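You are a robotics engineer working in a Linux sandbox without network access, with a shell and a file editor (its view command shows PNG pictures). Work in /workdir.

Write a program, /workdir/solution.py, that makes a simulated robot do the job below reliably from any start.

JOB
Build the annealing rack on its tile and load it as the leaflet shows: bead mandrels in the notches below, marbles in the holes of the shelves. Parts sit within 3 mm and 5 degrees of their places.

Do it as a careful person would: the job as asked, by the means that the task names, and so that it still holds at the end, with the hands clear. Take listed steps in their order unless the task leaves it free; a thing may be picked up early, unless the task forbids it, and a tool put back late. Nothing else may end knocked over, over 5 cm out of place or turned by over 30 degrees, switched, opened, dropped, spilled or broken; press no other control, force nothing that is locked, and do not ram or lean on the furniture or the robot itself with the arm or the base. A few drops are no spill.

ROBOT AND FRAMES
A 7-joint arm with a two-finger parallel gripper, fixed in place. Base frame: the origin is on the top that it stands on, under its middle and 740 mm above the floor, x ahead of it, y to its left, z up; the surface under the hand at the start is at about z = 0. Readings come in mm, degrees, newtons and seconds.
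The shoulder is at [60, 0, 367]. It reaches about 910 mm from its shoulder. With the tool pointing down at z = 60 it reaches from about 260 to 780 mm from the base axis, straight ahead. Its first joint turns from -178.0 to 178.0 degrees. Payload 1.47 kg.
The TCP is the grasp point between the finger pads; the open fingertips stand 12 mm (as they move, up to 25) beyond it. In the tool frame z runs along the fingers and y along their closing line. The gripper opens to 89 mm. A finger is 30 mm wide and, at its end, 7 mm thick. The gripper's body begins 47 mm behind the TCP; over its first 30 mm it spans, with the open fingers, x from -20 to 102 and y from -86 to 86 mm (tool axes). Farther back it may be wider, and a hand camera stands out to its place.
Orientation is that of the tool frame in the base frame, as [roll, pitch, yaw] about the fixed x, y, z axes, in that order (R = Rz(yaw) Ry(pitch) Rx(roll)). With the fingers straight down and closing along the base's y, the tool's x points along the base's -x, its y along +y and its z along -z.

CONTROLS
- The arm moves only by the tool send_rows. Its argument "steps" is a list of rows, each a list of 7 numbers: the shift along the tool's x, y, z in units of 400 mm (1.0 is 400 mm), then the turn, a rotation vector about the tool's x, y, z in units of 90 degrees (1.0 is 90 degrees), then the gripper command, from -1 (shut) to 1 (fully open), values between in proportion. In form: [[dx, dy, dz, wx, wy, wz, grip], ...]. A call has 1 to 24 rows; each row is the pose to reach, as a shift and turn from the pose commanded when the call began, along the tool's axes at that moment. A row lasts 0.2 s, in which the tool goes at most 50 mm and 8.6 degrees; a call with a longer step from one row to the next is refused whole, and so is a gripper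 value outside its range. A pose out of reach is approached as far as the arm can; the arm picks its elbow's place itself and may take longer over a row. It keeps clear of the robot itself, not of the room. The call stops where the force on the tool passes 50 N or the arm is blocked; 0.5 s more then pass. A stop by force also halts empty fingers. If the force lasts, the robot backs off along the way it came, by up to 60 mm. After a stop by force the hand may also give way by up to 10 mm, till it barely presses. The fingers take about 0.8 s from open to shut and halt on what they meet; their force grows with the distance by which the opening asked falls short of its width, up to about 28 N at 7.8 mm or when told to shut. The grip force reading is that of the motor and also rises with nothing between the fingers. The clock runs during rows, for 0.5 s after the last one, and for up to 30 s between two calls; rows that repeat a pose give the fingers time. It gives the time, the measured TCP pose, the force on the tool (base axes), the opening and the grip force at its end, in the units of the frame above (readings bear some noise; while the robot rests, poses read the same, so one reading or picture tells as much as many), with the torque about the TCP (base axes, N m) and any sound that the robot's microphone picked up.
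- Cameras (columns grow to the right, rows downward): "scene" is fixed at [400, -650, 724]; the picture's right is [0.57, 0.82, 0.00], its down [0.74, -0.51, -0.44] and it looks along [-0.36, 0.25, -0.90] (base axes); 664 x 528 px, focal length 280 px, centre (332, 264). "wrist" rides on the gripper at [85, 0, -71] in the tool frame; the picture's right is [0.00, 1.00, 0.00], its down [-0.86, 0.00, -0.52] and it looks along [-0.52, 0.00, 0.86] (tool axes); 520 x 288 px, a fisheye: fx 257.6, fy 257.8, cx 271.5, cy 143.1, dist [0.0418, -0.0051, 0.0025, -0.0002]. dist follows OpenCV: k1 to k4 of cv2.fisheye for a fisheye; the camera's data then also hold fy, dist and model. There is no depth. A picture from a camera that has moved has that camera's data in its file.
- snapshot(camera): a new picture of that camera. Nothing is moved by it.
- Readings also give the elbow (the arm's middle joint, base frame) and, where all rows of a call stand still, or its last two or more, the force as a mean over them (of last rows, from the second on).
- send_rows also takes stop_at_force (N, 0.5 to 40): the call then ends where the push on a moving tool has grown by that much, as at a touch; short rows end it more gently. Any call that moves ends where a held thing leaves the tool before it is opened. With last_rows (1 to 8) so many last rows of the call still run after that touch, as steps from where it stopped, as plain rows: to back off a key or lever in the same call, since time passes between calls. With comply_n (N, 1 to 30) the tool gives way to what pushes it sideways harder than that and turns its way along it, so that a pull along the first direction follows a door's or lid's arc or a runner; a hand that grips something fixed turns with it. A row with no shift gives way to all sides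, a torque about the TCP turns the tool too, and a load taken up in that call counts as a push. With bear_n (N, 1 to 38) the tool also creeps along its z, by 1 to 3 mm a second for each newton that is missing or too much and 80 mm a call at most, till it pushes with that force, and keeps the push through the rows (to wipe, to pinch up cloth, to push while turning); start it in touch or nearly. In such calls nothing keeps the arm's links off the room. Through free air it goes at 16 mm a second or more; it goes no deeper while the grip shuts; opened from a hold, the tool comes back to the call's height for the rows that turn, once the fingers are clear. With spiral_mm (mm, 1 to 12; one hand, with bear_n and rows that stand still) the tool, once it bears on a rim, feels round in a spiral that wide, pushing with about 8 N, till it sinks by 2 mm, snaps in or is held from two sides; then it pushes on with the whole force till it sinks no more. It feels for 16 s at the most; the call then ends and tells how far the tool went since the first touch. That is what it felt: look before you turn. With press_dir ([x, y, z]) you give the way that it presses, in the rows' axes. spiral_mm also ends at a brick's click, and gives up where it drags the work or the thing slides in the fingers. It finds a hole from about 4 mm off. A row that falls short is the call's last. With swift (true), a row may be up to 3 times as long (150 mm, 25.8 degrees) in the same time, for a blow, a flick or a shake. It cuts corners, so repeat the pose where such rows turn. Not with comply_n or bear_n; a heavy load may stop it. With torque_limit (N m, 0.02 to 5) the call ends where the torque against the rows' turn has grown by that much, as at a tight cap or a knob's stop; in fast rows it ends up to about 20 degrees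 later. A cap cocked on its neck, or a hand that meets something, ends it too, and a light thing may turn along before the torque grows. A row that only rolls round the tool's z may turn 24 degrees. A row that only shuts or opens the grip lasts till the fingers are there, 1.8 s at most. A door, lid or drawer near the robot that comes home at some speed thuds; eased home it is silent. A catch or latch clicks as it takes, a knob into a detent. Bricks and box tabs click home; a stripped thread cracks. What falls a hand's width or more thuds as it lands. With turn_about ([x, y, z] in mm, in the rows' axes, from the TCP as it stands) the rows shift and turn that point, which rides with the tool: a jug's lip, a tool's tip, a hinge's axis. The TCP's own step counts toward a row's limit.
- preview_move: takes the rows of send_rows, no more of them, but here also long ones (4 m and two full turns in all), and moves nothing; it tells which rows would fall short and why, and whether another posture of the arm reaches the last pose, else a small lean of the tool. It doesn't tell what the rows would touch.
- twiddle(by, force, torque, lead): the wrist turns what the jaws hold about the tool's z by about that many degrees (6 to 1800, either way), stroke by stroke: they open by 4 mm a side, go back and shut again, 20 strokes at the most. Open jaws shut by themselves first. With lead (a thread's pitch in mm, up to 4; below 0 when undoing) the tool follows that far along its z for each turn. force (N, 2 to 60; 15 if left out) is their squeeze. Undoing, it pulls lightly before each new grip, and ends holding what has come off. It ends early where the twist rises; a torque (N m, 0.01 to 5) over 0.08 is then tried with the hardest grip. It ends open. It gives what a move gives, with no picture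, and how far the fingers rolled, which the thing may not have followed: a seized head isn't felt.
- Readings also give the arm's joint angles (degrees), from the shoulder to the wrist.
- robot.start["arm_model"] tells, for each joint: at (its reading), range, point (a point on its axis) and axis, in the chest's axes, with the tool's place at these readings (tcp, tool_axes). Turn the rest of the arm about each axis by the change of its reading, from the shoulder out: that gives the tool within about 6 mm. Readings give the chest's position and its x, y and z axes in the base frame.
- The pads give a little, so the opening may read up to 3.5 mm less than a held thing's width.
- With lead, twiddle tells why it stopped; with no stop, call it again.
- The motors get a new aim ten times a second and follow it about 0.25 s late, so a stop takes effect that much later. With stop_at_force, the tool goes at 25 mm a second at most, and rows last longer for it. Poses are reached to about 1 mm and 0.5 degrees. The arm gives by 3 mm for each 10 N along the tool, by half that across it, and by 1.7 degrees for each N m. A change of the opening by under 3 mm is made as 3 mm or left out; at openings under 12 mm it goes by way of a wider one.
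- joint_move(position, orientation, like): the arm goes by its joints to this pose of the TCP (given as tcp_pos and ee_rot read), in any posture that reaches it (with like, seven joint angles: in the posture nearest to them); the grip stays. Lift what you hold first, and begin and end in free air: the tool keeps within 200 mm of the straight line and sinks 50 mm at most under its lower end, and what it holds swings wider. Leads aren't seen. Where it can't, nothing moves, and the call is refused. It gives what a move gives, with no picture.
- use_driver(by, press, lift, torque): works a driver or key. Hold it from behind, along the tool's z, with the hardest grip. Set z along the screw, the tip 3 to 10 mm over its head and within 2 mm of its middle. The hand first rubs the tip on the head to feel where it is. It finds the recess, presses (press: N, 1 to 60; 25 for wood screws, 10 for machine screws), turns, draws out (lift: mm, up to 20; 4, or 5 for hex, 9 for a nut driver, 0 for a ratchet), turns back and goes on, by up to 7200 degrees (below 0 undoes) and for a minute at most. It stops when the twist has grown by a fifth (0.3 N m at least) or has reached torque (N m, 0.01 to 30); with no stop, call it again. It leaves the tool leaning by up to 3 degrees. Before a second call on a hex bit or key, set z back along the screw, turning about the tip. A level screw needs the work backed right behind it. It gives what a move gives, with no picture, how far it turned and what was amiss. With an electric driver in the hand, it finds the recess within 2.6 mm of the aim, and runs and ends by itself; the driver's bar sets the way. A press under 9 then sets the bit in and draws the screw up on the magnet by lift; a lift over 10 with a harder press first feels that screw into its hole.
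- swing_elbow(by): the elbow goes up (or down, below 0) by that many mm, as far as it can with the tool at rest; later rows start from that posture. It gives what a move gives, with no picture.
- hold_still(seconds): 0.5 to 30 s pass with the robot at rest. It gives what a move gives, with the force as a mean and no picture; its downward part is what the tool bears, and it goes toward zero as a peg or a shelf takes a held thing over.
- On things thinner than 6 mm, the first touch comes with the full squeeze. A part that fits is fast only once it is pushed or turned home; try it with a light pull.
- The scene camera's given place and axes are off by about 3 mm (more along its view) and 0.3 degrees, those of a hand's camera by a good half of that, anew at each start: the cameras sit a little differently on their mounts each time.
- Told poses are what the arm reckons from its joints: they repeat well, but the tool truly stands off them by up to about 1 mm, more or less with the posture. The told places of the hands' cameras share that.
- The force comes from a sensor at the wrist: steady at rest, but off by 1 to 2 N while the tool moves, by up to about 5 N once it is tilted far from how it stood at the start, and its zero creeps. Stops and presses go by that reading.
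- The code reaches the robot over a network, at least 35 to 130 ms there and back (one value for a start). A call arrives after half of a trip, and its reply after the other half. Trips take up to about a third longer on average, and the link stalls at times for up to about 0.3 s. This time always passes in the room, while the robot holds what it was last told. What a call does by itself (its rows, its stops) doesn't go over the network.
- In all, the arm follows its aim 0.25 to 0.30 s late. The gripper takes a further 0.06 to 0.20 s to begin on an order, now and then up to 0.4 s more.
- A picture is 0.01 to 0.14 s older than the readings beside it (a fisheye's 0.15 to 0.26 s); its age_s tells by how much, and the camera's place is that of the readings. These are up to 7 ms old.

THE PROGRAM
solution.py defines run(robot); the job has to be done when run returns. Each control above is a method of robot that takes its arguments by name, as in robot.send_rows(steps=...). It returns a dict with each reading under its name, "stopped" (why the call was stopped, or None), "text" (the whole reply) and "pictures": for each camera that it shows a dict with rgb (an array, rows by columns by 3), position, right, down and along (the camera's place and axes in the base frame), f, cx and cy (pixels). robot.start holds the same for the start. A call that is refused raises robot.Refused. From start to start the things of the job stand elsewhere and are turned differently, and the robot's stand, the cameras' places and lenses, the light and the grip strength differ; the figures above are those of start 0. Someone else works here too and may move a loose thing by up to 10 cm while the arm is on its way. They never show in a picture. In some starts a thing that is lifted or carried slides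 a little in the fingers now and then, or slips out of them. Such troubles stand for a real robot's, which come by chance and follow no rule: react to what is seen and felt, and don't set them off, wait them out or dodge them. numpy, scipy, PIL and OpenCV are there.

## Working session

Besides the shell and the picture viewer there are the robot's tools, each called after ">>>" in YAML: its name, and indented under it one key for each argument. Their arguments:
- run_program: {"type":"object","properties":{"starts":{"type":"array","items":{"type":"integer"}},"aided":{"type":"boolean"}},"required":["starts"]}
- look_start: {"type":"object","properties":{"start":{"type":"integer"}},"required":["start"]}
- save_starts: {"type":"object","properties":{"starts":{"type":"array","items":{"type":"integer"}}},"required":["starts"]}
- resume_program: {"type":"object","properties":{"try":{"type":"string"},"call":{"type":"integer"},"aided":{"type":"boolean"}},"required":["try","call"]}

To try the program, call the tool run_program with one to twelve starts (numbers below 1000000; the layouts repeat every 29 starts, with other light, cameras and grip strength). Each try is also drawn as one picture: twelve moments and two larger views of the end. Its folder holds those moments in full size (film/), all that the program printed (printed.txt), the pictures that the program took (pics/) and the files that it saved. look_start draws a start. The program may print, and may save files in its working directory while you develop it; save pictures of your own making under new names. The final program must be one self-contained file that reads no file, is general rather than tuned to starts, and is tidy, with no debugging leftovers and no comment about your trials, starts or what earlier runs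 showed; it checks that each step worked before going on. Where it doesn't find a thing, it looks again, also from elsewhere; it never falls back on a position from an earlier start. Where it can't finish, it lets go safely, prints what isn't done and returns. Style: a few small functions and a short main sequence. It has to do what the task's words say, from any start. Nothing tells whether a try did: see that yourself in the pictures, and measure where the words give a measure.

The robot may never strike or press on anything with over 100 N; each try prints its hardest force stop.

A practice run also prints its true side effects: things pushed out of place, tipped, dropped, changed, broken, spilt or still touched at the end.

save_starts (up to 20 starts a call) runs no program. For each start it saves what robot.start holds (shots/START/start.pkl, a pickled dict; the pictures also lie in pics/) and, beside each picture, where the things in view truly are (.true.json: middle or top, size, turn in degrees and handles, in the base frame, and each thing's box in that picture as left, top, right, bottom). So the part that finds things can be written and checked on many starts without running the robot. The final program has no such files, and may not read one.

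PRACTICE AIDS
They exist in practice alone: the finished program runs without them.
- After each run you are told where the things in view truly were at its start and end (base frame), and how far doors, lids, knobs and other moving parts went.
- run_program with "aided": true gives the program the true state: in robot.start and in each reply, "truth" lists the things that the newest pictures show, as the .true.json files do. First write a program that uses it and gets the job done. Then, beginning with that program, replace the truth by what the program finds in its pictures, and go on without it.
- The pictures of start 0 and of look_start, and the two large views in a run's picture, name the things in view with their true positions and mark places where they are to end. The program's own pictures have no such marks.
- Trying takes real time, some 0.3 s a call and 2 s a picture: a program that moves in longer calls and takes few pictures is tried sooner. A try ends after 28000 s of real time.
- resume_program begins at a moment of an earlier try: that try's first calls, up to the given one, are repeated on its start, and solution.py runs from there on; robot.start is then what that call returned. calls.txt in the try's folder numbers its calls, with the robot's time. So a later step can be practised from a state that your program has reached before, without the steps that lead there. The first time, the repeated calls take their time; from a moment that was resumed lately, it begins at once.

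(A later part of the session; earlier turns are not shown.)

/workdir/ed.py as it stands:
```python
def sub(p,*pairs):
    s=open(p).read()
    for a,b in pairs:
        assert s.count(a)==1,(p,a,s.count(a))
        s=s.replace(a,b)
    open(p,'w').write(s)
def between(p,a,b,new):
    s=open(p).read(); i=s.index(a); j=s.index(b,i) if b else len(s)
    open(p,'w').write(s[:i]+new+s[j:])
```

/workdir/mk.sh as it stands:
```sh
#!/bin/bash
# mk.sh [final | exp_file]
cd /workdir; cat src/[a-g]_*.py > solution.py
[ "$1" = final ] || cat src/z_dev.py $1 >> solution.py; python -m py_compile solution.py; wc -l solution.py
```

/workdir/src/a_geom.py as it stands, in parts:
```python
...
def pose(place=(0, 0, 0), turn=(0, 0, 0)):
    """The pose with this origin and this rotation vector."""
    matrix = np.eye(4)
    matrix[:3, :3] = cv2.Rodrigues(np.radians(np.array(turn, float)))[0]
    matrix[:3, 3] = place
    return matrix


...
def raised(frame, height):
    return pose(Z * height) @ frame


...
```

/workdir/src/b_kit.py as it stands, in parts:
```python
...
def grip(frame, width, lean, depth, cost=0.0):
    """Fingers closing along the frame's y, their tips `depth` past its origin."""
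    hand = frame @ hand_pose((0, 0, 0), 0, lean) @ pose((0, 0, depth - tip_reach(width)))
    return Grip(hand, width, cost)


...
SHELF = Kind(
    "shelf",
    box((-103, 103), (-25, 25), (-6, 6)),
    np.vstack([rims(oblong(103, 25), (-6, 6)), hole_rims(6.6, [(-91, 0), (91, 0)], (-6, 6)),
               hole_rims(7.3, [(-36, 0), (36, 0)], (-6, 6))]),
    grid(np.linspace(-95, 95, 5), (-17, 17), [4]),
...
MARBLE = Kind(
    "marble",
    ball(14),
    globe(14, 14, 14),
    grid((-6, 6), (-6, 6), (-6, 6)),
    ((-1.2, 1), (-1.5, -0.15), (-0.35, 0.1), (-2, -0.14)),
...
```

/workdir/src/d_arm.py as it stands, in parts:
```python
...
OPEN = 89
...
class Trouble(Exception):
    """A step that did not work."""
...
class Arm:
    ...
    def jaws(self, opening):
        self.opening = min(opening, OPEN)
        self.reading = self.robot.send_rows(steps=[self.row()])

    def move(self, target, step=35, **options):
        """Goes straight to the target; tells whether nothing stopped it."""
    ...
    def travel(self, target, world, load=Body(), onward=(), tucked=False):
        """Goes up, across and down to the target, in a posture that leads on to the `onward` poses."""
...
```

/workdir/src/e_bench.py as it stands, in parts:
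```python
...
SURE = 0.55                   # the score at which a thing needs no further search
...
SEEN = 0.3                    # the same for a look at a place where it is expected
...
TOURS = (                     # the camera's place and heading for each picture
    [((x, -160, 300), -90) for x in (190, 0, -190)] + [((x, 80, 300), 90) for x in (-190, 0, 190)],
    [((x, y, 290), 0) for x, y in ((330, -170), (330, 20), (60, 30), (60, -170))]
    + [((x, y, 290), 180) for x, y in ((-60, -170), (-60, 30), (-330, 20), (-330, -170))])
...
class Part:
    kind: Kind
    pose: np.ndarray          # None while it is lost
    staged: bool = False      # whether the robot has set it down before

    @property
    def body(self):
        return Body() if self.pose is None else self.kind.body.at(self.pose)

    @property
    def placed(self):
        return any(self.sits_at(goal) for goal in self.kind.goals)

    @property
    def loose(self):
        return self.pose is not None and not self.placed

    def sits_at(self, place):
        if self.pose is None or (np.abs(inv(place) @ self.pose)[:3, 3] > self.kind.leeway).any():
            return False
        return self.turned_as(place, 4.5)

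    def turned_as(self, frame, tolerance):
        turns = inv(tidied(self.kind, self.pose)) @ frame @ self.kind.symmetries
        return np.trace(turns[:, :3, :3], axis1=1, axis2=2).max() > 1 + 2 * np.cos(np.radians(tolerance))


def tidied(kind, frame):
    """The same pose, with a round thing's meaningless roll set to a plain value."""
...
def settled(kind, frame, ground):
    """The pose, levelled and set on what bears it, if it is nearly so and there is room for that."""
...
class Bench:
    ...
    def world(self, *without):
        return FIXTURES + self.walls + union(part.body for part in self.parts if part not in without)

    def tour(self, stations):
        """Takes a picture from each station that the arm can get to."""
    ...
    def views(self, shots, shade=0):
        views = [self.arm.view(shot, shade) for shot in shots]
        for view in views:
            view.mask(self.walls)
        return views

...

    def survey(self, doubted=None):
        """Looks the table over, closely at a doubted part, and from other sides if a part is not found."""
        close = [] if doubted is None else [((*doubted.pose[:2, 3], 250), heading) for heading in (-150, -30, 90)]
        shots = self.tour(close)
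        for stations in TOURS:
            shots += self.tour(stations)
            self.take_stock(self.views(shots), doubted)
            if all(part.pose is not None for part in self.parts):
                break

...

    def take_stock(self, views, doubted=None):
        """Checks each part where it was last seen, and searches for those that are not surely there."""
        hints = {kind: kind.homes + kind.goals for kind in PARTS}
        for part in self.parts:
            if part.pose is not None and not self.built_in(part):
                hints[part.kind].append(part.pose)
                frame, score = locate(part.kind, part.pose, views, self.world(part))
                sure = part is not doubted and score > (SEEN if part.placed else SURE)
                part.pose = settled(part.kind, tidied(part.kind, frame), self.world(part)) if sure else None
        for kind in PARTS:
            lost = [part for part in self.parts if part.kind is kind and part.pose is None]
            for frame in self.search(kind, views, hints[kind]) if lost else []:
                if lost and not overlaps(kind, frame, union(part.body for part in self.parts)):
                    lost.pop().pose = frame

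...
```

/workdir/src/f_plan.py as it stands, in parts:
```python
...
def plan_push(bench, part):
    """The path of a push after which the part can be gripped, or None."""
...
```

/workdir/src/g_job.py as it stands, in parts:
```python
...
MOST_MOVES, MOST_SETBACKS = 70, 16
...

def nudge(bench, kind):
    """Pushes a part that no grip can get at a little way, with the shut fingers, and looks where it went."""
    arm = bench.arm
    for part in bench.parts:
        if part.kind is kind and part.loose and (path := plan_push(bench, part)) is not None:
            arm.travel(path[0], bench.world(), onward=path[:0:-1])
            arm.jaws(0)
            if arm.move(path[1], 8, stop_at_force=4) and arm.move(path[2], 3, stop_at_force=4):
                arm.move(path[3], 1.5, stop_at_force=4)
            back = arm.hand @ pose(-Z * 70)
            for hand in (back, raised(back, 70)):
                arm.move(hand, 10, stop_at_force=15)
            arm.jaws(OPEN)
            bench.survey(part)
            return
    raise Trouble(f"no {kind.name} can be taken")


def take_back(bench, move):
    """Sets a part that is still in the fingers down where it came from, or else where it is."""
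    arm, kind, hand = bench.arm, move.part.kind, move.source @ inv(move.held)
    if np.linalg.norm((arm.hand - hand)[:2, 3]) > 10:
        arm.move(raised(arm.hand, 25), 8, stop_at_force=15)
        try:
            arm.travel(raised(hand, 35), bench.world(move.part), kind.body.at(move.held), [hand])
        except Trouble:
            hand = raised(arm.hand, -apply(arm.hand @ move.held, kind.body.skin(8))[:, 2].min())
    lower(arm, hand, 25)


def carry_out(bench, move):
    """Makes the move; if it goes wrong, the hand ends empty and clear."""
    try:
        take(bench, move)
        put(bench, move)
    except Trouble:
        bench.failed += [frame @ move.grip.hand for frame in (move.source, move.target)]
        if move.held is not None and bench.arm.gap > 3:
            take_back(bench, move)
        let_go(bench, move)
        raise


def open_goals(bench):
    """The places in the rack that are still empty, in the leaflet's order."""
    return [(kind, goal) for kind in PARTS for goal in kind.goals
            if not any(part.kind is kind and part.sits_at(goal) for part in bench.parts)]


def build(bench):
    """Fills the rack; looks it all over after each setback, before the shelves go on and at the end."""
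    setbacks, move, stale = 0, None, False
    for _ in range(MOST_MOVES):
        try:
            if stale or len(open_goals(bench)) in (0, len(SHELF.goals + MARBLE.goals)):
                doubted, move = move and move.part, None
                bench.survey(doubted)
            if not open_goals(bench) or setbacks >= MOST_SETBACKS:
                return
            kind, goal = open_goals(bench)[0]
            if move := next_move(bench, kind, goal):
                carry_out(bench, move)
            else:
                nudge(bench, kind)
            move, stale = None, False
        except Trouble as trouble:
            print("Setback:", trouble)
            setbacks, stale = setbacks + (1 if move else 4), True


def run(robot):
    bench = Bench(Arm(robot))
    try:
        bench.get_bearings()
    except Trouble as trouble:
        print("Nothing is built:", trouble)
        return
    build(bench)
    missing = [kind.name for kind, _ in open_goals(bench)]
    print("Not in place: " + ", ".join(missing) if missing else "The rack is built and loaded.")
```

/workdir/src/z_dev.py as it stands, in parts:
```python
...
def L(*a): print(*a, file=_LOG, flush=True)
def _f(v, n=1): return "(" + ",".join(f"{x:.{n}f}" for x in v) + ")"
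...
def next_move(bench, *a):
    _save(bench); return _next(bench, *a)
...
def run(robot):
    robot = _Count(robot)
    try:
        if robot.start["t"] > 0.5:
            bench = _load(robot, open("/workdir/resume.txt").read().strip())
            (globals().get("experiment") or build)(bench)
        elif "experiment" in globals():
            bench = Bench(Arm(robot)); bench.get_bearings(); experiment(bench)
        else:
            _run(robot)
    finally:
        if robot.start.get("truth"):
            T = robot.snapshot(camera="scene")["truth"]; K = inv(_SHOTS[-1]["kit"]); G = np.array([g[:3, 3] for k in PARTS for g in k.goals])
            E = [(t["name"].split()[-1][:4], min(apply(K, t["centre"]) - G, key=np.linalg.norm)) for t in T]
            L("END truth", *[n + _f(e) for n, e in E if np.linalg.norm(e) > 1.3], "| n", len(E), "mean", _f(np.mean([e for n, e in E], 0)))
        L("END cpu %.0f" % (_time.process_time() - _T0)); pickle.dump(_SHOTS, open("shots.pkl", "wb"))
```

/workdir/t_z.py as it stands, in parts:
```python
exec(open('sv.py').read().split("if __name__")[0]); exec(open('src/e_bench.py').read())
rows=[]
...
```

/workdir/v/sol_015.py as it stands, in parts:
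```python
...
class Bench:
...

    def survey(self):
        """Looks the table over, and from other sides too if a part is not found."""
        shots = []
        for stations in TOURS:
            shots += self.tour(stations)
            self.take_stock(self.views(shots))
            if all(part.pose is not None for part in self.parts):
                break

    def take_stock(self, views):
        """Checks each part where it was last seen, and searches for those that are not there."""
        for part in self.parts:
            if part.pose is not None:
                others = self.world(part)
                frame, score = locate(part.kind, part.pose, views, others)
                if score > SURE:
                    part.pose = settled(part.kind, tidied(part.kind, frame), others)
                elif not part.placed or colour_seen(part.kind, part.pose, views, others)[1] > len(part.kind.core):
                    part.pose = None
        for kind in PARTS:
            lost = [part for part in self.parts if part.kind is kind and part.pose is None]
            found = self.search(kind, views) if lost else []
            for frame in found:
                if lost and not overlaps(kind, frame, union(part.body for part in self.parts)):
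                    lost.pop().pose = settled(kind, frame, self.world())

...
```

```bash
cd /workdir; python - <<'E'
exec(open('ed.py').read())
sub('src/e_bench.py',
("""    staged: bool = False      # whether the robot has set it down before
""","""    staged: bool = False      # whether the robot has set it down before
    doubted: bool = False     # whether it has to be searched for afresh
"""),
("""    def survey(self, doubted=None):
        \"\"\"Looks the table over, closely at a doubted part, and from other sides if a part is not found.\"\"\"
        close = [] if doubted is None else [((*doubted.pose[:2, 3], 250), heading) for heading in (-150, -30, 90)]
        shots = self.tour(close)
        for stations in TOURS:
            shots += self.tour(stations)
            self.take_stock(self.views(shots), doubted)
""","""    def survey(self):
        \"\"\"Looks the table over, closely at doubted parts, and from other sides if a part is not found.\"\"\"
        shots = self.tour([((*part.pose[:2, 3], 250), heading)
                           for part in self.parts if part.doubted for heading in (-150, -30, 90)])
        for stations in TOURS:
            shots += self.tour(stations)
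            self.take_stock(self.views(shots))
"""),
("def take_stock(self, views, doubted=None):","def take_stock(self, views):"),
("""                sure = part is not doubted and score > (SEEN if part.placed else SURE)
                part.pose = settled(part.kind, tidied(part.kind, frame), self.world(part)) if sure else None
""","""                sure = not part.doubted and score > (SEEN if part.placed else SURE)
                part.pose = settled(part.kind, tidied(part.kind, frame), self.world(part)) if sure else None
            part.doubted = False
"""))
between('src/g_job.py','def nudge(','def take_back(','''def nudge(bench, kind):
    """Pushes a part that no grip can get at a little way, with the shut fingers, and looks where it went."""
    arm, spares = bench.arm, [part for part in bench.parts if part.kind is kind and part.loose]
    for part in spares:
        part.doubted = True
        if (path := plan_push(bench, part)) is not None:
            arm.travel(path[0], bench.world(), onward=path[:0:-1])
            arm.jaws(0)
            if arm.move(path[1], 8, stop_at_force=4) and arm.move(path[2], 3, stop_at_force=4):
                arm.move(path[3], 1.5, stop_at_force=4)
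            back = arm.hand @ pose(-Z * 70)
            for hand in (back, raised(back, 70)):
                arm.move(hand, 10, stop_at_force=15)
            arm.jaws(OPEN)
            bench.survey()
            return
    raise Trouble(f"no {kind.name} can be taken")


''')
sub('src/g_job.py',("""        bench.failed += [frame @ move.grip.hand for frame in (move.source, move.target)]
""","""        move.part.doubted = True
        bench.failed += [frame @ move.grip.hand for frame in (move.source, move.target)]
"""))
between('src/g_job.py','def build(','def run(','''def advance(bench):
    """Makes the next move toward filling the first empty place."""
    kind, goal = open_goals(bench)[0]
    if move := next_move(bench, kind, goal):
        carry_out(bench, move)
    else:
        nudge(bench, kind)


def build(bench):
    """Fills the rack; looks it all over after each setback, before the shelves go on and at the end."""
    setbacks, stale = 0, False
    for _ in range(MOST_MOVES):
        try:
            if stale or len(open_goals(bench)) in (0, len(SHELF.goals + MARBLE.goals)):
                bench.survey()
            if not open_goals(bench) or setbacks >= MOST_SETBACKS:
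                return
            advance(bench)
            stale = False
        except Trouble as trouble:
            print("Setback:", trouble)
            setbacks, stale = setbacks + 1, True


''')
sub('src/z_dev.py',("for n, e in E if np.linalg.norm(e) > 1.3], \"| n\", len(E), \"mean\", _f(np.mean([e for n, e in E], 0)))","for n, e in E if np.linalg.norm(e) > 1.3][:8], \"| n\", len(E), \"mean\", _f(M))"),
("""            L("END truth",""","""            E = [(n, e) for n, e in E if n != "tile"]; M = np.median([e for n, e in E], 0); E = [(n, e - M) for n, e in E]
            L("END truth","""))
E
./mk.sh
```

```text
1631 solution.py
```

>>> run_program:
  starts: [36,38,52,53,54,55,56,32,34,40,41,42]
  aided: true

```text
start 36: the program ran to its end; ended at 673 s after 456 calls; force stops 0; side effects: none; picture: runs/020_start36/film.png
truly, at the start (base frame, mm): notched mandrel rest middle [430.0, -177.0, 18.0], turned 136.0 degrees; narrow kiln shelf middle [704.0, -241.0, 32.0], turned -135.0 degrees; notched mandrel rest middle [340.0, 94.0, 35.0], turned -135.0 degrees; narrow kiln shelf middle [310.0, 152.0, 32.0], turned -135.0 degrees; kiln post middle [755.0, -48.0, 50.0], turned 104.0 degrees; sea swirl marble middle [713.0, -73.0, 37.0], turned 135.0 degrees; bead mandrel middle [655.0, 5.0, 33.0], turned 135.0 degrees; kiln post middle [407.0, 82.0, 50.0], turned -107.0 degrees; sea swirl marble middle [478.0, 161.0, 37.0], turned 135.0 degrees; bead mandrel middle [556.0, 104.0, 33.0], turned 135.0 degrees; kiln post middle [739.0, -116.0, 50.0], turned -146.0 degrees; sea swirl marble middle [670.0, -116.0, 37.0], turned 135.0 degrees; bead mandrel middle [620.0, -30.0, 33.0], turned 135.0 degrees; kiln post middle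 [315.0, -1.0, 54.0], turned 135.0 degrees; sea swirl marble middle [436.0, 119.0, 37.0], turned 135.0 degrees; bead mandrel middle [521.0, 69.0, 33.0], turned 135.0 degrees
truly, at the end (base frame, mm): narrow kiln shelf middle [452.0, -100.0, 88.0], turned 135.0 degrees; notched mandrel rest middle [508.0, -45.0, 37.0], turned 135.0 degrees; narrow kiln shelf middle [507.0, -44.0, 88.0], turned 135.0 degrees; kiln post middle [516.0, -165.0, 56.0], turned 58.0 degrees; sea swirl marble middle [533.0, -69.0, 105.0], turned 134.0 degrees; bead mandrel middle [493.0, -86.0, 46.0], turned -135.0 degrees; kiln post middle [387.0, -37.0, 56.0], turned -167.0 degrees; sea swirl marble middle [477.0, -126.0, 105.0], turned 108.0 degrees; bead mandrel middle [441.0, -35.0, 46.0], turned -135.0 degrees; kiln post middle [572.0, -108.0, 56.0], turned -174.0 degrees; sea swirl marble middle [426.0, -75.0, 105.0], turned 135.0 degrees; bead mandrel middle [518.0, -111.0, 46.0], turned -135.0 degrees; kiln post middle [443.0, 20.0, 56.0], turned 92.0 degrees; sea swirl marble middle [482.0, -19.0, 105.0], turned 91.0 degrees; bead mandrel middle [467.0, -61.0, 46.0], turned -135.0 degrees; rack tile middle [479.0, -73.0, 22.0], turned 135.0 degrees
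The rack is built and loaded.

start 38: the program ran to its end; ended at 695 s after 463 calls; force stops 0; side effects: none; picture: runs/020_start38/film.png
truly, at the start (base frame, mm): notched mandrel rest middle [625.0, -346.0, 32.0], turned -134.0 degrees; narrow kiln shelf middle [739.0, -347.0, 32.0], turned -135.0 degrees; notched mandrel rest middle [422.0, 145.0, 32.0], turned -45.0 degrees; narrow kiln shelf middle [346.0, 46.0, 32.0], turned -135.0 degrees; kiln post middle [653.0, -258.0, 50.0], turned 76.0 degrees; sea swirl marble middle [748.0, -179.0, 37.0], turned 135.0 degrees; bead mandrel middle [691.0, -101.0, 33.0], turned 135.0 degrees; kiln post middle [306.0, -160.0, 22.0], turned -7.0 degrees; sea swirl marble middle [513.0, 55.0, 37.0], turned 135.0 degrees; bead mandrel middle [592.0, -2.0, 33.0], turned 135.0 degrees; kiln post middle [806.0, -200.0, 50.0], turned -52.0 degrees; sea swirl marble middle [706.0, -222.0, 37.0], turned 135.0 degrees; bead mandrel middle [656.0, -136.0, 33.0], turned 135.0 degrees; kiln post middle [385.0, -111.0, 50.0], turned -150.0 degrees; sea swirl marble middle [471.0, 13.0, 37.0], turned 135.0 degrees; bead mandrel middle [557.0, -37.0, 33.0], turned 135.0 degrees
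truly, at the end (base frame, mm): notched mandrel rest middle [487.0, -207.0, 37.0], turned 135.0 degrees; narrow kiln shelf middle [543.0, -150.0, 88.0], turned 135.0 degrees; notched mandrel rest middle [543.0, -151.0, 37.0], turned -45.0 degrees; narrow kiln shelf middle [486.0, -206.0, 88.0], turned 135.0 degrees; kiln post middle [550.0, -271.0, 56.0], turned 45.0 degrees; sea swirl marble middle [512.0, -232.0, 105.0], turned 123.0 degrees; bead mandrel middle [528.0, -192.0, 46.0], turned -135.0 degrees; kiln post middle [479.0, -87.0, 56.0], turned -50.0 degrees; sea swirl marble middle [568.0, -176.0, 105.0], turned 120.0 degrees; bead mandrel middle [477.0, -140.0, 46.0], turned -135.0 degrees; kiln post middle [607.0, -215.0, 56.0], turned -81.0 degrees; sea swirl marble middle [461.0, -181.0, 105.0], turned 135.0 degrees; bead mandrel middle [554.0, -217.0, 46.0], turned -135.0 degrees; kiln post middle [422.0, -142.0, 56.0], turned -180.0 degrees; sea swirl marble middle [517.0, -125.0, 105.0], turned 153.0 degrees; bead mandrel middle [503.0, -166.0, 46.0], turned -135.0 degrees
The rack is built and loaded.

start 52: the program ran to its end; ended at 707 s after 464 calls; force stops 0; side effects: none; picture: runs/020_start52/film.png
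truly, at the start (base frame, mm): notched mandrel rest middle [681.0, -247.0, 35.0], turned -135.0 degrees; narrow kiln shelf middle [739.0, -276.0, 32.0], turned -135.0 degrees; notched mandrel rest middle [375.0, 59.0, 35.0], turned -135.0 degrees; narrow kiln shelf middle [346.0, 117.0, 32.0], turned -135.0 degrees; kiln post middle [830.0, -88.0, 36.0], turned -74.0 degrees; sea swirl marble middle [748.0, -109.0, 37.0], turned 135.0 degrees; bead mandrel middle [691.0, -30.0, 33.0], turned 135.0 degrees; kiln post middle [272.0, 4.0, 50.0], turned -166.0 degrees; sea swirl marble middle [513.0, 126.0, 37.0], turned 135.0 degrees; bead mandrel middle [592.0, 69.0, 33.0], turned 135.0 degrees; kiln post middle [523.0, -256.0, 50.0], turned 110.0 degrees; sea swirl marble middle [706.0, -151.0, 37.0], turned 135.0 degrees; bead mandrel middle [656.0, -65.0, 33.0], turned 135.0 degrees; kiln post middle [423.0, -224.0, 11.0], turned -48.0 degrees; sea swirl marble middle [471.0, 84.0, 37.0], turned 135.0 degrees; bead mandrel middle [556.0, 33.0, 33.0], turned 135.0 degrees
truly, at the end (base frame, mm): narrow kiln shelf middle [543.0, -80.0, 88.0], turned 135.0 degrees; notched mandrel rest middle [543.0, -80.0, 37.0], turned 135.0 degrees; narrow kiln shelf middle [487.0, -136.0, 88.0], turned 135.0 degrees; kiln post middle [422.0, -72.0, 56.0], turned -134.0 degrees; sea swirl marble middle [569.0, -105.0, 105.0], turned 137.0 degrees; bead mandrel middle [528.0, -122.0, 46.0], turned -135.0 degrees; kiln post middle [607.0, -144.0, 56.0], turned 150.0 degrees; sea swirl marble middle [512.0, -161.0, 105.0], turned 105.0 degrees; bead mandrel middle [476.0, -70.0, 46.0], turned -135.0 degrees; kiln post middle [551.0, -201.0, 56.0], turned 95.0 degrees; sea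 swirl marble middle [461.0, -111.0, 105.0], turned 136.0 degrees; bead mandrel middle [553.0, -147.0, 46.0], turned -135.0 degrees; kiln post middle [478.0, -16.0, 56.0], turned -11.0 degrees; sea swirl marble middle [518.0, -55.0, 105.0], turned 92.0 degrees; bead mandrel middle [503.0, -95.0, 46.0], turned -135.0 degrees; rack tile middle [514.0, -108.0, 22.0], turned 135.0 degrees
The rack is built and loaded.

start 53: the program ran to its end; ended at 724 s after 470 calls; force stops 0; side effects: none; picture: runs/020_start53/film.png
truly, at the start (base frame, mm): notched mandrel rest middle [255.0, -360.0, 32.0], turned 86.0 degrees; narrow kiln shelf middle [182.0, -227.0, 32.0], turned 90.0 degrees; notched mandrel rest middle [676.0, -207.0, 35.0], turned 90.0 degrees; narrow kiln shelf middle [738.0, -227.0, 32.0], turned 90.0 degrees; kiln post middle [253.0, -178.0, 47.0], turned -121.0 degrees; sea swirl marble middle [294.0, -352.0, 37.0], turned 0.0 degrees; bead mandrel middle [390.0, -367.0, 33.0], turned 0.0 degrees; kiln post middle [600.0, -239.0, 50.0], turned 101.0 degrees; sea swirl marble middle [626.0, -352.0, 37.0], turned 0.0 degrees; bead mandrel middle [530.0, -367.0, 33.0], turned 0.0 degrees; kiln post middle [320.0, -36.0, 11.0], turned -177.0 degrees; sea swirl marble middle [294.0, -292.0, 37.0], turned 0.0 degrees; bead mandrel middle [390.0, -317.0, 33.0], turned 0.0 degrees; kiln post middle [718.0, -380.0, 50.0], turned -86.0 degrees; sea swirl marble middle [626.0, -292.0, 37.0], turned 0.0 degrees; bead mandrel middle [530.0, -317.0, 33.0], turned 0.0 degrees
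truly, at the end (base frame, mm): notched mandrel rest middle [460.0, -228.0, 37.0], turned -180.0 degrees; narrow kiln shelf middle [460.0, -227.0, 88.0], turned 180.0 degrees; notched mandrel rest middle [460.0, -147.0, 37.0], turned 180.0 degrees; narrow kiln shelf middle [460.0, -148.0, 88.0], turned 180.0 degrees; kiln post middle [369.0, -227.0, 56.0], turned -97.0 degrees; sea swirl marble middle [424.0, -227.0, 105.0], turned 15.0 degrees; bead mandrel middle [514.0, -188.0, 46.0], turned -90.0 degrees; kiln post middle [369.0, -148.0, 56.0], turned 116.0 degrees; sea swirl marble middle [424.0, -148.0, 105.0], turned 16.0 degrees; bead mandrel middle [441.0, -187.0, 46.0], turned -90.0 degrees; kiln post middle [551.0, -228.0, 56.0], turned 85.0 degrees; sea swirl marble middle [496.0, -227.0, 105.0], turned -13.0 degrees; bead mandrel middle [477.0, -188.0, 46.0], turned -90.0 degrees; kiln post middle [551.0, -148.0, 56.0], turned -57.0 degrees; sea swirl marble middle [496.0, -148.0, 105.0], turned 19.0 degrees; bead mandrel middle [406.0, -188.0, 46.0], turned -90.0 degrees
The rack is built and loaded.

start 54: the program ran to its end; ended at 876 s after 556 calls; force stops 0; side effects: none; picture: runs/020_start54/film.png
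truly, at the start (base frame, mm): notched mandrel rest middle [307.0, -656.0, 35.0], turned 180.0 degrees; narrow kiln shelf middle [327.0, -718.0, 32.0], turned 180.0 degrees; notched mandrel rest middle [307.0, -224.0, 35.0], turned 180.0 degrees; narrow kiln shelf middle [327.0, -162.0, 32.0], turned 180.0 degrees; kiln post middle [144.0, -665.0, 11.0], turned -138.0 degrees; sea swirl marble middle [452.0, -606.0, 37.0], turned 90.0 degrees; bead mandrel middle [467.0, -510.0, 33.0], turned 90.0 degrees; kiln post middle [192.0, -235.0, 50.0], turned 57.0 degrees; sea swirl marble middle [452.0, -274.0, 37.0], turned 90.0 degrees; bead mandrel middle [467.0, -370.0, 33.0], turned 90.0 degrees; kiln post middle [144.0, -364.0, 11.0], turned 90.0 degrees; sea swirl marble middle [392.0, -606.0, 37.0], turned 90.0 degrees; bead mandrel middle [417.0, -510.0, 33.0], turned 90.0 degrees; kiln post middle [313.0, -309.0, 50.0], turned -3.0 degrees; sea swirl marble middle [392.0, -274.0, 37.0], turned 90.0 degrees; bead mandrel middle [417.0, -370.0, 33.0], turned 90.0 degrees
truly, at the end (base frame, mm): narrow kiln shelf middle [328.0, -441.0, 88.0], turned 90.0 degrees; notched mandrel rest middle [327.0, -441.0, 37.0], turned 90.0 degrees; narrow kiln shelf middle [248.0, -441.0, 88.0], turned 90.0 degrees; kiln post middle [327.0, -350.0, 56.0], turned -55.0 degrees; sea swirl marble middle [328.0, -405.0, 105.0], turned -179.0 degrees; bead mandrel middle [287.0, -460.0, 46.0], turned -180.0 degrees; kiln post middle [247.0, -350.0, 56.0], turned 13.0 degrees; sea swirl marble middle [248.0, -405.0, 105.0], turned 60.0 degrees; bead mandrel middle [287.0, -387.0, 46.0], turned -179.0 degrees; kiln post middle [327.0, -532.0, 56.0], turned 140.0 degrees; sea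 swirl marble middle [248.0, -477.0, 105.0], turned 91.0 degrees; bead mandrel middle [287.0, -496.0, 46.0], turned -180.0 degrees; kiln post middle [247.0, -532.0, 56.0], turned -47.0 degrees; sea swirl marble middle [328.0, -477.0, 105.0], turned 30.0 degrees; bead mandrel middle [287.0, -423.0, 46.0], turned 180.0 degrees; rack tile middle [287.0, -440.0, 22.0], turned 90.0 degrees
The rack is built and loaded.

start 55: the program ran to its end; ended at 1608 s after 989 calls; force stops 0; side effects: none; picture: runs/020_start55/film.png
truly, at the start (base frame, mm): notched mandrel rest middle [681.0, -247.0, 35.0], turned -135.0 degrees; narrow kiln shelf middle [739.0, -276.0, 32.0], turned -135.0 degrees; notched mandrel rest middle [375.0, 59.0, 35.0], turned -135.0 degrees; narrow kiln shelf middle [346.0, 117.0, 32.0], turned -135.0 degrees; kiln post middle [818.0, -110.0, 50.0], turned 14.0 degrees; sea swirl marble middle [748.0, -109.0, 37.0], turned 135.0 degrees; bead mandrel middle [691.0, -30.0, 33.0], turned 135.0 degrees; kiln post middle [499.0, 183.0, 50.0], turned -15.0 degrees; sea swirl marble middle [513.0, 126.0, 37.0], turned 135.0 degrees; bead mandrel middle [592.0, 69.0, 33.0], turned 135.0 degrees; kiln post middle [466.0, 28.0, 50.0], turned -139.0 degrees; sea swirl marble middle [706.0, -151.0, 37.0], turned 135.0 degrees; bead mandrel middle [655.0, -66.0, 33.0], turned 135.0 degrees; kiln post middle [313.0, -25.0, 50.0], turned -117.0 degrees; sea swirl marble middle [471.0, 83.0, 37.0], turned 135.0 degrees; bead mandrel middle [556.0, 33.0, 33.0], turned 135.0 degrees
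truly, at the end (base frame, mm): notched mandrel rest middle [486.0, -137.0, 37.0], turned 135.0 degrees; narrow kiln shelf middle [739.0, -276.0, 32.0], turned -135.0 degrees; notched mandrel rest middle [543.0, -80.0, 37.0], turned 135.0 degrees; narrow kiln shelf middle [458.0, -66.0, 59.0], turned 138.0 degrees; kiln post middle [607.0, -144.0, 56.0], turned -14.0 degrees; sea swirl marble middle [748.0, -109.0, 37.0], turned 135.0 degrees; kiln post middle [369.0, -165.0, 11.0], turned -51.0 degrees; sea swirl marble middle [513.0, 126.0, 37.0], turned 135.0 degrees; kiln post middle [551.0, -201.0, 56.0], turned 171.0 degrees; sea swirl marble middle [706.0, -151.0, 37.0], turned 135.0 degrees; kiln post middle [478.0, -16.0, 56.0], turned -160.0 degrees; sea swirl marble middle [471.0, 83.0, 37.0], turned 135.0 degrees; bead mandrel middle [502.0, -95.0, 46.0], turned -135.0 degrees; kiln rack board middle [557.0, -66.0, 20.0], turned 135.0 degrees; rack tile middle [514.0, -108.0, 22.0], turned 135.0 degrees
Setback: stopped on the way
Setback: no mandrel is in sight
Setback: no mandrel is in sight
Setback: no mandrel is in sight
Setback: no mandrel is in sight
Setback: no mandrel is in sight
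Setback: no mandrel is in sight
Setback: no mandrel is in sight
Setback: no mandrel is in sight
Setback: no mandrel is in sight
Setback: no mandrel is in sight
Setback: no mandrel is in sight
Setback: no mandrel is in sight
Setback: no mandrel is in sight
Setback: no mandrel is in sight
Setback: no mandrel is in sight
Not in place: mandrel, mandrel, mandrel, post, shelf, shelf, marble, marble, marble, marble

start 56: the program ran to its end; ended at 745 s after 473 calls; force stops 0; side effects: none; picture: runs/020_start56/film.png
truly, at the start (base frame, mm): notched mandrel rest middle [681.0, -247.0, 35.0], turned -135.0 degrees; narrow kiln shelf middle [739.0, -276.0, 32.0], turned -135.0 degrees; notched mandrel rest middle [375.0, 59.0, 35.0], turned -135.0 degrees; narrow kiln shelf middle [346.0, 117.0, 32.0], turned -135.0 degrees; kiln post middle [601.0, -332.0, 50.0], turned 180.0 degrees; sea swirl marble middle [748.0, -109.0, 37.0], turned 135.0 degrees; bead mandrel middle [691.0, -30.0, 33.0], turned 135.0 degrees; kiln post middle [411.0, -213.0, 11.0], turned 139.0 degrees; sea swirl marble middle [513.0, 126.0, 37.0], turned 135.0 degrees; bead mandrel middle [592.0, 69.0, 33.0], turned 135.0 degrees; kiln post middle [547.0, -280.0, 50.0], turned 79.0 degrees; sea swirl marble middle [706.0, -151.0, 37.0], turned 135.0 degrees; bead mandrel middle [656.0, -65.0, 33.0], turned 135.0 degrees; kiln post middle [298.0, -6.0, 50.0], turned -116.0 degrees; sea swirl marble middle [471.0, 84.0, 37.0], turned 135.0 degrees; bead mandrel middle [556.0, 33.0, 33.0], turned 135.0 degrees
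truly, at the end (base frame, mm): notched mandrel rest middle [487.0, -137.0, 37.0], turned 135.0 degrees; narrow kiln shelf middle [543.0, -80.0, 88.0], turned 135.0 degrees; notched mandrel rest middle [543.0, -80.0, 37.0], turned 135.0 degrees; narrow kiln shelf middle [487.0, -136.0, 88.0], turned 135.0 degrees; kiln post middle [551.0, -201.0, 56.0], turned 163.0 degrees; sea swirl marble middle [569.0, -105.0, 105.0], turned 135.0 degrees; bead mandrel middle [528.0, -121.0, 46.0], turned -135.0 degrees; kiln post middle [479.0, -15.0, 56.0], turned -168.0 degrees; sea swirl marble middle [461.0, -110.0, 105.0], turned 105.0 degrees; bead mandrel middle [476.0, -70.0, 46.0], turned -135.0 degrees; kiln post middle [422.0, -72.0, 56.0], turned 65.0 degrees; sea swirl marble middle [512.0, -161.0, 105.0], turned 135.0 degrees; bead mandrel middle [553.0, -146.0, 46.0], turned -135.0 degrees; kiln post middle [607.0, -144.0, 56.0], turned -161.0 degrees; sea swirl marble middle [518.0, -54.0, 105.0], turned 91.0 degrees; bead mandrel middle [503.0, -96.0, 46.0], turned -135.0 degrees
The rack is built and loaded.

start 32: the program ran to its end; ended at 923 s after 553 calls; force stops 0; side effects: none; picture: runs/020_start32/film.png
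truly, at the start (base frame, mm): notched mandrel rest middle [610.0, -176.0, 35.0], turned -135.0 degrees; narrow kiln shelf middle [668.0, -206.0, 32.0], turned -135.0 degrees; notched mandrel rest middle [350.0, 38.0, 29.0], turned 44.0 degrees; narrow kiln shelf middle [275.0, 187.0, 32.0], turned -135.0 degrees; kiln post middle [339.0, -67.0, 50.0], turned 115.0 degrees; sea swirl marble middle [677.0, -38.0, 37.0], turned 135.0 degrees; bead mandrel middle [620.0, 41.0, 33.0], turned 135.0 degrees; kiln post middle [235.0, 52.0, 50.0], turned 147.0 degrees; sea swirl marble middle [443.0, 197.0, 37.0], turned 135.0 degrees; bead mandrel middle [521.0, 140.0, 33.0], turned 135.0 degrees; kiln post middle [531.0, -238.0, 50.0], turned -66.0 degrees; sea swirl marble middle [635.0, -80.0, 37.0], turned 135.0 degrees; bead mandrel middle [585.0, 5.0, 33.0], turned 135.0 degrees; kiln post middle [341.0, 97.0, 28.0], turned 40.0 degrees; sea swirl marble middle [400.0, 154.0, 37.0], turned 135.0 degrees; bead mandrel middle [486.0, 104.0, 33.0], turned 135.0 degrees
truly, at the end (base frame, mm): notched mandrel rest middle [416.0, -66.0, 37.0], turned 135.0 degrees; narrow kiln shelf middle [416.0, -65.0, 88.0], turned 135.0 degrees; notched mandrel rest middle [472.0, -10.0, 37.0], turned -45.0 degrees; narrow kiln shelf middle [472.0, -8.0, 88.0], turned 135.0 degrees; kiln post middle [351.0, -2.0, 56.0], turned 86.0 degrees; sea swirl marble middle [442.0, -90.0, 105.0], turned 123.0 degrees; bead mandrel middle [457.0, -50.0, 46.0], turned -135.0 degrees; kiln post middle [408.0, 55.0, 56.0], turned 89.0 degrees; sea swirl marble middle [391.0, -40.0, 105.0], turned 105.0 degrees; bead mandrel middle [407.0, 1.0, 46.0], turned -135.0 degrees; kiln post middle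 [537.0, -73.0, 56.0], turned -80.0 degrees; sea swirl marble middle [497.0, -34.0, 105.0], turned 136.0 degrees; bead mandrel middle [483.0, -76.0, 46.0], turned -135.0 degrees; kiln post middle [480.0, -130.0, 56.0], turned -163.0 degrees; sea swirl marble middle [446.0, 17.0, 105.0], turned 88.0 degrees; bead mandrel middle [431.0, -25.0, 46.0], turned -135.0 degrees
Setback: it found no way there; nothing moved
The rack is built and loaded.

start 34: the program ran to its end; ended at 892 s after 560 calls; force stops 0; side effects: none; picture: runs/020_start34/film.png
truly, at the start (base frame, mm): notched mandrel rest middle [646.0, -282.0, 35.0], turned -135.0 degrees; narrow kiln shelf middle [704.0, -312.0, 32.0], turned -135.0 degrees; notched mandrel rest middle [563.0, 122.0, 6.0], turned -41.0 degrees; narrow kiln shelf middle [310.0, 81.0, 32.0], turned -135.0 degrees; kiln post middle [346.0, -221.0, 11.0], turned 131.0 degrees; sea swirl marble middle [713.0, -144.0, 37.0], turned 135.0 degrees; bead mandrel middle [656.0, -65.0, 33.0], turned 135.0 degrees; kiln post middle [422.0, -292.0, 11.0], turned -46.0 degrees; sea swirl marble middle [478.0, 91.0, 37.0], turned 135.0 degrees; bead mandrel middle [556.0, 33.0, 33.0], turned 135.0 degrees; kiln post middle [350.0, -81.0, 50.0], turned -79.0 degrees; sea swirl marble middle [670.0, -186.0, 37.0], turned 135.0 degrees; bead mandrel middle [620.0, -101.0, 33.0], turned 135.0 degrees; kiln post middle [467.0, 164.0, 50.0], turned -138.0 degrees; sea swirl marble middle [436.0, 48.0, 37.0], turned 135.0 degrees; bead mandrel middle [521.0, -2.0, 33.0], turned 135.0 degrees
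truly, at the end (base frame, mm): notched mandrel rest middle [451.0, -172.0, 37.0], turned 135.0 degrees; narrow kiln shelf middle [451.0, -172.0, 88.0], turned 135.0 degrees; notched mandrel rest middle [507.0, -115.0, 37.0], turned -45.0 degrees; narrow kiln shelf middle [507.0, -115.0, 88.0], turned 135.0 degrees; kiln post middle [572.0, -180.0, 56.0], turned -52.0 degrees; sea swirl marble middle [425.0, -147.0, 105.0], turned 137.0 degrees; bead mandrel middle [492.0, -157.0, 46.0], turned -135.0 degrees; kiln post middle [443.0, -51.0, 56.0], turned 125.0 degrees; sea swirl marble middle [532.0, -140.0, 105.0], turned 108.0 degrees; bead mandrel middle [441.0, -105.0, 46.0], turned -134.0 degrees; kiln post middle [387.0, -108.0, 56.0], turned -93.0 degrees; sea swirl marble middle [476.0, -197.0, 105.0], turned 123.0 degrees; bead mandrel middle [518.0, -182.0, 46.0], turned -135.0 degrees; kiln post middle [515.0, -237.0, 56.0], turned 167.0 degrees; sea swirl marble middle [481.0, -89.0, 105.0], turned 155.0 degrees; bead mandrel middle [466.0, -132.0, 46.0], turned -134.0 degrees
The rack is built and loaded.

start 40: the program ran to its end; ended at 889 s after 526 calls; force stops 0; side effects: none; picture: runs/020_start40/film.png
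truly, at the start (base frame, mm): notched mandrel rest middle [755.0, -41.0, 32.0], turned 140.0 degrees; narrow kiln shelf middle [774.0, -312.0, 32.0], turned -135.0 degrees; notched mandrel rest middle [411.0, 23.0, 35.0], turned -135.0 degrees; narrow kiln shelf middle [381.0, 81.0, 32.0], turned -135.0 degrees; kiln post middle [684.0, -249.0, 50.0], turned 14.0 degrees; sea swirl marble middle [784.0, -144.0, 37.0], turned 135.0 degrees; bead mandrel middle [726.0, -65.0, 33.0], turned 135.0 degrees; kiln post middle [456.0, -42.0, 50.0], turned 78.0 degrees; sea swirl marble middle [549.0, 91.0, 37.0], turned 135.0 degrees; bead mandrel middle [627.0, 33.0, 33.0], turned 135.0 degrees; kiln post middle [735.0, -263.0, 53.0], turned 83.0 degrees; sea swirl marble middle [741.0, -186.0, 37.0], turned 135.0 degrees; bead mandrel middle [691.0, -101.0, 33.0], turned 135.0 degrees; kiln post middle [383.0, -169.0, 11.0], turned -43.0 degrees; sea swirl marble middle [506.0, 48.0, 37.0], turned 135.0 degrees; bead mandrel middle [592.0, -2.0, 33.0], turned 135.0 degrees
truly, at the end (base frame, mm): narrow kiln shelf middle [578.0, -115.0, 88.0], turned 135.0 degrees; notched mandrel rest middle [578.0, -115.0, 37.0], turned 135.0 degrees; narrow kiln shelf middle [521.0, -171.0, 88.0], turned 135.0 degrees; kiln post middle [586.0, -235.0, 56.0], turned -14.0 degrees; sea swirl marble middle [552.0, -90.0, 105.0], turned -172.0 degrees; bead mandrel middle [563.0, -156.0, 46.0], turned -135.0 degrees; kiln post middle [457.0, -107.0, 56.0], turned 33.0 degrees; sea swirl marble middle [495.0, -145.0, 105.0], turned 103.0 degrees; bead mandrel middle [512.0, -105.0, 46.0], turned -135.0 degrees; kiln post middle [643.0, -179.0, 56.0], turned 38.0 degrees; sea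 swirl marble middle [546.0, -196.0, 105.0], turned 135.0 degrees; bead mandrel middle [589.0, -181.0, 46.0], turned -135.0 degrees; kiln post middle [514.0, -50.0, 56.0], turned 16.0 degrees; sea swirl marble middle [603.0, -141.0, 105.0], turned 139.0 degrees; bead mandrel middle [538.0, -130.0, 46.0], turned -135.0 degrees; rack tile middle [550.0, -143.0, 22.0], turned 135.0 degrees
Setback: stopped on the way up
The rack is built and loaded.

start 41: the program ran to its end; ended at 881 s after 553 calls; force stops 0; side effects: none; picture: runs/020_start41/film.png
truly, at the start (base frame, mm): notched mandrel rest middle [739.0, -2.0, 18.0], turned 135.0 degrees; narrow kiln shelf middle [739.0, -276.0, 32.0], turned -135.0 degrees; notched mandrel rest middle [375.0, 59.0, 35.0], turned -135.0 degrees; narrow kiln shelf middle [346.0, 117.0, 32.0], turned -135.0 degrees; kiln post middle [604.0, -215.0, 50.0], turned -114.0 degrees; sea swirl marble middle [748.0, -109.0, 37.0], turned 135.0 degrees; bead mandrel middle [691.0, -30.0, 33.0], turned 135.0 degrees; kiln post middle [238.0, -42.0, 11.0], turned 131.0 degrees; sea swirl marble middle [513.0, 126.0, 37.0], turned 135.0 degrees; bead mandrel middle [592.0, 69.0, 33.0], turned 135.0 degrees; kiln post middle [777.0, -164.0, 25.0], turned 136.0 degrees; sea swirl marble middle [706.0, -151.0, 37.0], turned 135.0 degrees; bead mandrel middle [656.0, -65.0, 33.0], turned 135.0 degrees; kiln post middle [482.0, 183.0, 50.0], turned -104.0 degrees; sea swirl marble middle [471.0, 84.0, 37.0], turned 135.0 degrees; bead mandrel middle [556.0, 33.0, 33.0], turned 135.0 degrees
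truly, at the end (base frame, mm): notched mandrel rest middle [543.0, -80.0, 37.0], turned 135.0 degrees; narrow kiln shelf middle [543.0, -80.0, 88.0], turned 135.0 degrees; notched mandrel rest middle [486.0, -137.0, 37.0], turned 135.0 degrees; narrow kiln shelf middle [486.0, -136.0, 88.0], turned 135.0 degrees; kiln post middle [550.0, -201.0, 56.0], turned -145.0 degrees; sea swirl marble middle [569.0, -105.0, 105.0], turned 136.0 degrees; bead mandrel middle [528.0, -121.0, 46.0], turned -135.0 degrees; kiln post middle [607.0, -144.0, 56.0], turned 170.0 degrees; sea swirl marble middle [512.0, -162.0, 105.0], turned 105.0 degrees; bead mandrel middle [476.0, -69.0, 46.0], turned -135.0 degrees; kiln post middle [478.0, -16.0, 56.0], turned -84.0 degrees; sea swirl marble middle [461.0, -111.0, 105.0], turned 137.0 degrees; bead mandrel middle [553.0, -147.0, 46.0], turned -135.0 degrees; kiln post middle [422.0, -72.0, 56.0], turned -164.0 degrees; sea swirl marble middle [518.0, -54.0, 105.0], turned 90.0 degrees; bead mandrel middle [502.0, -96.0, 46.0], turned -135.0 degrees
Setback: the rest is not well in the fingers
The rack is built and loaded.

start 42: the program ran to its end; ended at 1868 s after 969 calls; force stops 0; side effects: none; picture: runs/020_start42/film.png
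truly, at the start (base frame, mm): notched mandrel rest middle [798.0, -188.0, 32.0], turned 108.0 degrees; narrow kiln shelf middle [704.0, -312.0, 32.0], turned -135.0 degrees; notched mandrel rest middle [340.0, 23.0, 35.0], turned -135.0 degrees; narrow kiln shelf middle [310.0, 81.0, 32.0], turned -135.0 degrees; kiln post middle [314.0, -184.0, 11.0], turned 139.0 degrees; sea swirl marble middle [713.0, -144.0, 37.0], turned 135.0 degrees; bead mandrel middle [656.0, -65.0, 33.0], turned 135.0 degrees; kiln post middle [294.0, -117.0, 36.0], turned -43.0 degrees; sea swirl marble middle [478.0, 91.0, 37.0], turned 135.0 degrees; bead mandrel middle [556.0, 33.0, 33.0], turned 135.0 degrees; kiln post middle [600.0, -134.0, 50.0], turned -129.0 degrees; sea swirl marble middle [670.0, -186.0, 37.0], turned 135.0 degrees; bead mandrel middle [620.0, -101.0, 33.0], turned 135.0 degrees; kiln post middle [197.0, -69.0, 11.0], turned -47.0 degrees; sea swirl marble middle [436.0, 48.0, 37.0], turned 135.0 degrees; bead mandrel middle [521.0, -2.0, 33.0], turned 135.0 degrees
truly, at the end (base frame, mm): notched mandrel rest middle [508.0, -116.0, 37.0], turned 135.0 degrees; narrow kiln shelf middle [452.0, -172.0, 88.0], turned 135.0 degrees; notched mandrel rest middle [451.0, -173.0, 37.0], turned 135.0 degrees; narrow kiln shelf middle [508.0, -115.0, 88.0], turned 135.0 degrees; kiln post middle [443.0, -51.0, 56.0], turned -79.0 degrees; sea swirl marble middle [426.0, -147.0, 105.0], turned 136.0 degrees; bead mandrel middle [467.0, -131.0, 46.0], turned -135.0 degrees; kiln post middle [387.0, -108.0, 56.0], turned -57.0 degrees; sea swirl marble middle [534.0, -141.0, 105.0], turned 104.0 degrees; bead mandrel middle [492.0, -157.0, 46.0], turned -135.0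 degrees; kiln post middle [516.0, -237.0, 56.0], turned -158.0 degrees; sea swirl marble middle [477.0, -198.0, 105.0], turned 136.0 degrees; bead mandrel middle [442.0, -106.0, 46.0], turned -135.0 degrees; kiln post middle [572.0, -180.0, 56.0], turned 118.0 degrees; sea swirl marble middle [483.0, -90.0, 105.0], turned 150.0 degrees; bead mandrel middle [518.0, -182.0, 46.0], turned -135.0 degrees
Setback: there is no clear way
Setback: there is no clear way
Setback: it found no way there; nothing moved
Setback: it found no way there; nothing moved
Setback: there is no clear way
Setback: it found no way there; nothing moved
Setback: there is no clear way
Setback: it found no way there; nothing moved
Setback: it found no way there; nothing moved
The rack is built and loaded.
```

```bash
cd /workdir
for d in runs/020*; do echo $d $(grep "END" $d/log.txt); done | cut -c1-200; n=$(grep -n "MOVE shelf" runs/020_start55/log.txt | head -1| cut -d: -f1); sed -n "$n,+32p" runs/020_start55/log.txt | cut -c1-260; tail -5 runs/020_start55/printed.txt
```

```text
runs/020_start32 END truth marb(1.2,0.5,-0.3) | n 16 mean (0.3,-0.8,-0.0) END cpu 142
runs/020_start34 END truth marb(1.4,-0.0,-0.3) | n 16 mean (-1.1,-0.7,-0.0) END cpu 87
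runs/020_start36 END truth | n 15 mean (-0.1,-0.5,-0.0) END cpu 54
runs/020_start38 END truth post(-1.1,0.8,-0.0) | n 16 mean (-0.4,-0.6,-0.0) END cpu 51
runs/020_start40 END truth marb(1.5,0.0,-0.3) marb(1.4,0.0,-0.3) | n 15 mean (-0.6,-1.0,-0.0) END cpu 91
runs/020_start41 END truth | n 16 mean (-0.9,0.7,-0.0) END cpu 71
runs/020_start42 END truth | n 16 mean (-0.7,-0.3,-0.0) END cpu 563
runs/020_start52 END truth | n 15 mean (-1.1,-0.5,-0.0) END cpu 51
runs/020_start53 END truth mand(-1.0,1.0,0.0) | n 16 mean (-0.1,-0.5,-0.0) END cpu 59
runs/020_start54 END truth | n 15 mean (-1.5,0.8,-0.0) END cpu 70
runs/020_start55 END truth rest(-0.0,0.7,8.5) shel(-186.2,0.0,-15.5) rest(-0.0,0.1,8.5) shel(16.0,10.3,21.5) post(0.5,0.1,8.5) marb(-74.4,-124.4,-10.5) post(-28.1,103.2,-36.5) marb(75.9,-124.4,-10.5) 
runs/020_start56 END truth | n 16 mean (0.3,-0.3,-0.0) END cpu 50
MOVE shelf (278,-40,32) -> (0,40,88) w 50 cost 1.9 (277.8,-39.9,41.9)hd-90 ln-0 (-0.0,40.0,97.9)hd180 ln0 cpu 43
    t465 move (277.8,-39.9,96.9)hd-90 ln-0 err (-1.0,0.1,-0.1) (-0.1,0.2,0.0) F (-0.2,-0.1,-0.2) gap 88.8  
    t465 travel (277.8,-39.9,96.9)hd-90 ln-0 via z97 [14, 4, 8, 162, -2, 14, -21]
    shot 44
    locate shelf (277.4,-40.3,32.8) d (-0.3,-0.3,0.8) (-0.3,0.1,-0.0) score 0.86 shot 44
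    jaws 68 67.7 0.2 F (-0.3,-0.1,-0.3)
    t469 move (277.4,-40.3,81.9)hd-90 ln-0 err (-0.4,-0.8,-0.2) (-0.1,0.1,0.2) F (0.1,-0.0,-0.3) gap 67.7  
    t473 move (277.4,-40.3,41.9)hd-90 ln-0 err (0.4,0.2,-0.3) (-0.1,0.1,0.1) F (-0.2,0.1,-0.2) gap 67.7  
    jaws 0 49.6 25.1 F (-0.3,-0.0,-0.2)
    t476 move (277.4,-40.3,66.9)hd-90 ln-0 err (-0.1,0.3,0.2) (-0.1,0.1,0.1) F (0.4,-0.1,-1.9) gap 49.6  
    t478 move (277.3,-39.9,157.1)hd-90 ln0 err (0.6,1.2,-0.5) (0.1,0.0,0.0) F (-0.3,0.1,-2.6) gap 49.6  
  !! travel stopped on the way
  !! put stopped on the way
    t481 move (41.0,10.8,186.4)hd-166 ln-0 err (4.6,-4.9,0.1) (-0.0,0.0,1.2) F (0.0,-0.1,-0.3) gap 0.0  
    t487 move (277.4,-40.1,76.6)hd-90 ln-0 err (-0.5,-0.6,-0.4) (-0.2,-0.0,-0.1) F (-0.2,-0.1,-0.2) gap 0.0  
    t487 travel (277.4,-40.1,76.6)hd-90 ln-0 via z77 [20, 9, 2, 161, -1, 9, -22]
    t488 move (277.4,-40.1,66.6)hd-90 ln-0 err (-0.4,-0.4,-0.1) (-0.3,-0.0,-0.1) F (0.0,-0.3,-0.1) gap 0.0  
    t492 move (277.4,-40.1,22.6)hd-90 ln-0 err (-1.0,0.1,15.9) (-0.2,-0.0,-0.1) F (-0.5,-0.1,0.3) gap 0.0 STOP17 
    lowered -3.1 F (-0.5,-0.1,0.3)
    jaws 68 68.5 0.2 F (-0.1,0.2,-0.1)
    t496 move (277.4,-40.1,93.5)hd-90 ln-0 err (-1.2,-0.1,-0.4) (-0.0,-0.0,-0.1) F (0.0,-0.0,-0.4) gap 68.5  
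    jaws 89 88.8 0.1 F (-0.0,0.1,-0.3)
    t499 move (276.4,-40.2,113.0)hd-90 ln0 err (-0.7,-0.1,-0.5) (-0.0,0.0,0.0) F (-0.2,-0.1,-0.3) gap 88.8  
    t502 travel (236.7,-16.7,149.7)hd-30 ln25 via z150 [0, -4, 2, 156, 39, 41, -136]
    shot 45
    t510 travel (277.4,-87.3,149.7)hd90 ln25 via z150 [39, 14, -11, 131, -5, 60, 166]
    shot 46
    t517 travel (190.0,-113.0,199.7)hd-90 ln25 via z200 [20, -6, -4, 153, 49, 16, -75]
    shot 47
    t521 travel (-0.0,-113.0,199.7)hd-90 ln25 via z200 [-11, 15, 4, 125, 39, 30, -85]
    shot 48
    t524 travel (-190.0,-113.0,199.7)hd-90 ln25 via z200 [-21, 43, 3, 81, 28, 48, -82]
    shot 49
Setback: no mandrel is in sight
Setback: no mandrel is in sight
Setback: no mandrel is in sight
Setback: no mandrel is in sight
Not in place: mandrel, mandrel, mandrel, post, shelf, shelf, marble, marble, marble, marble
```

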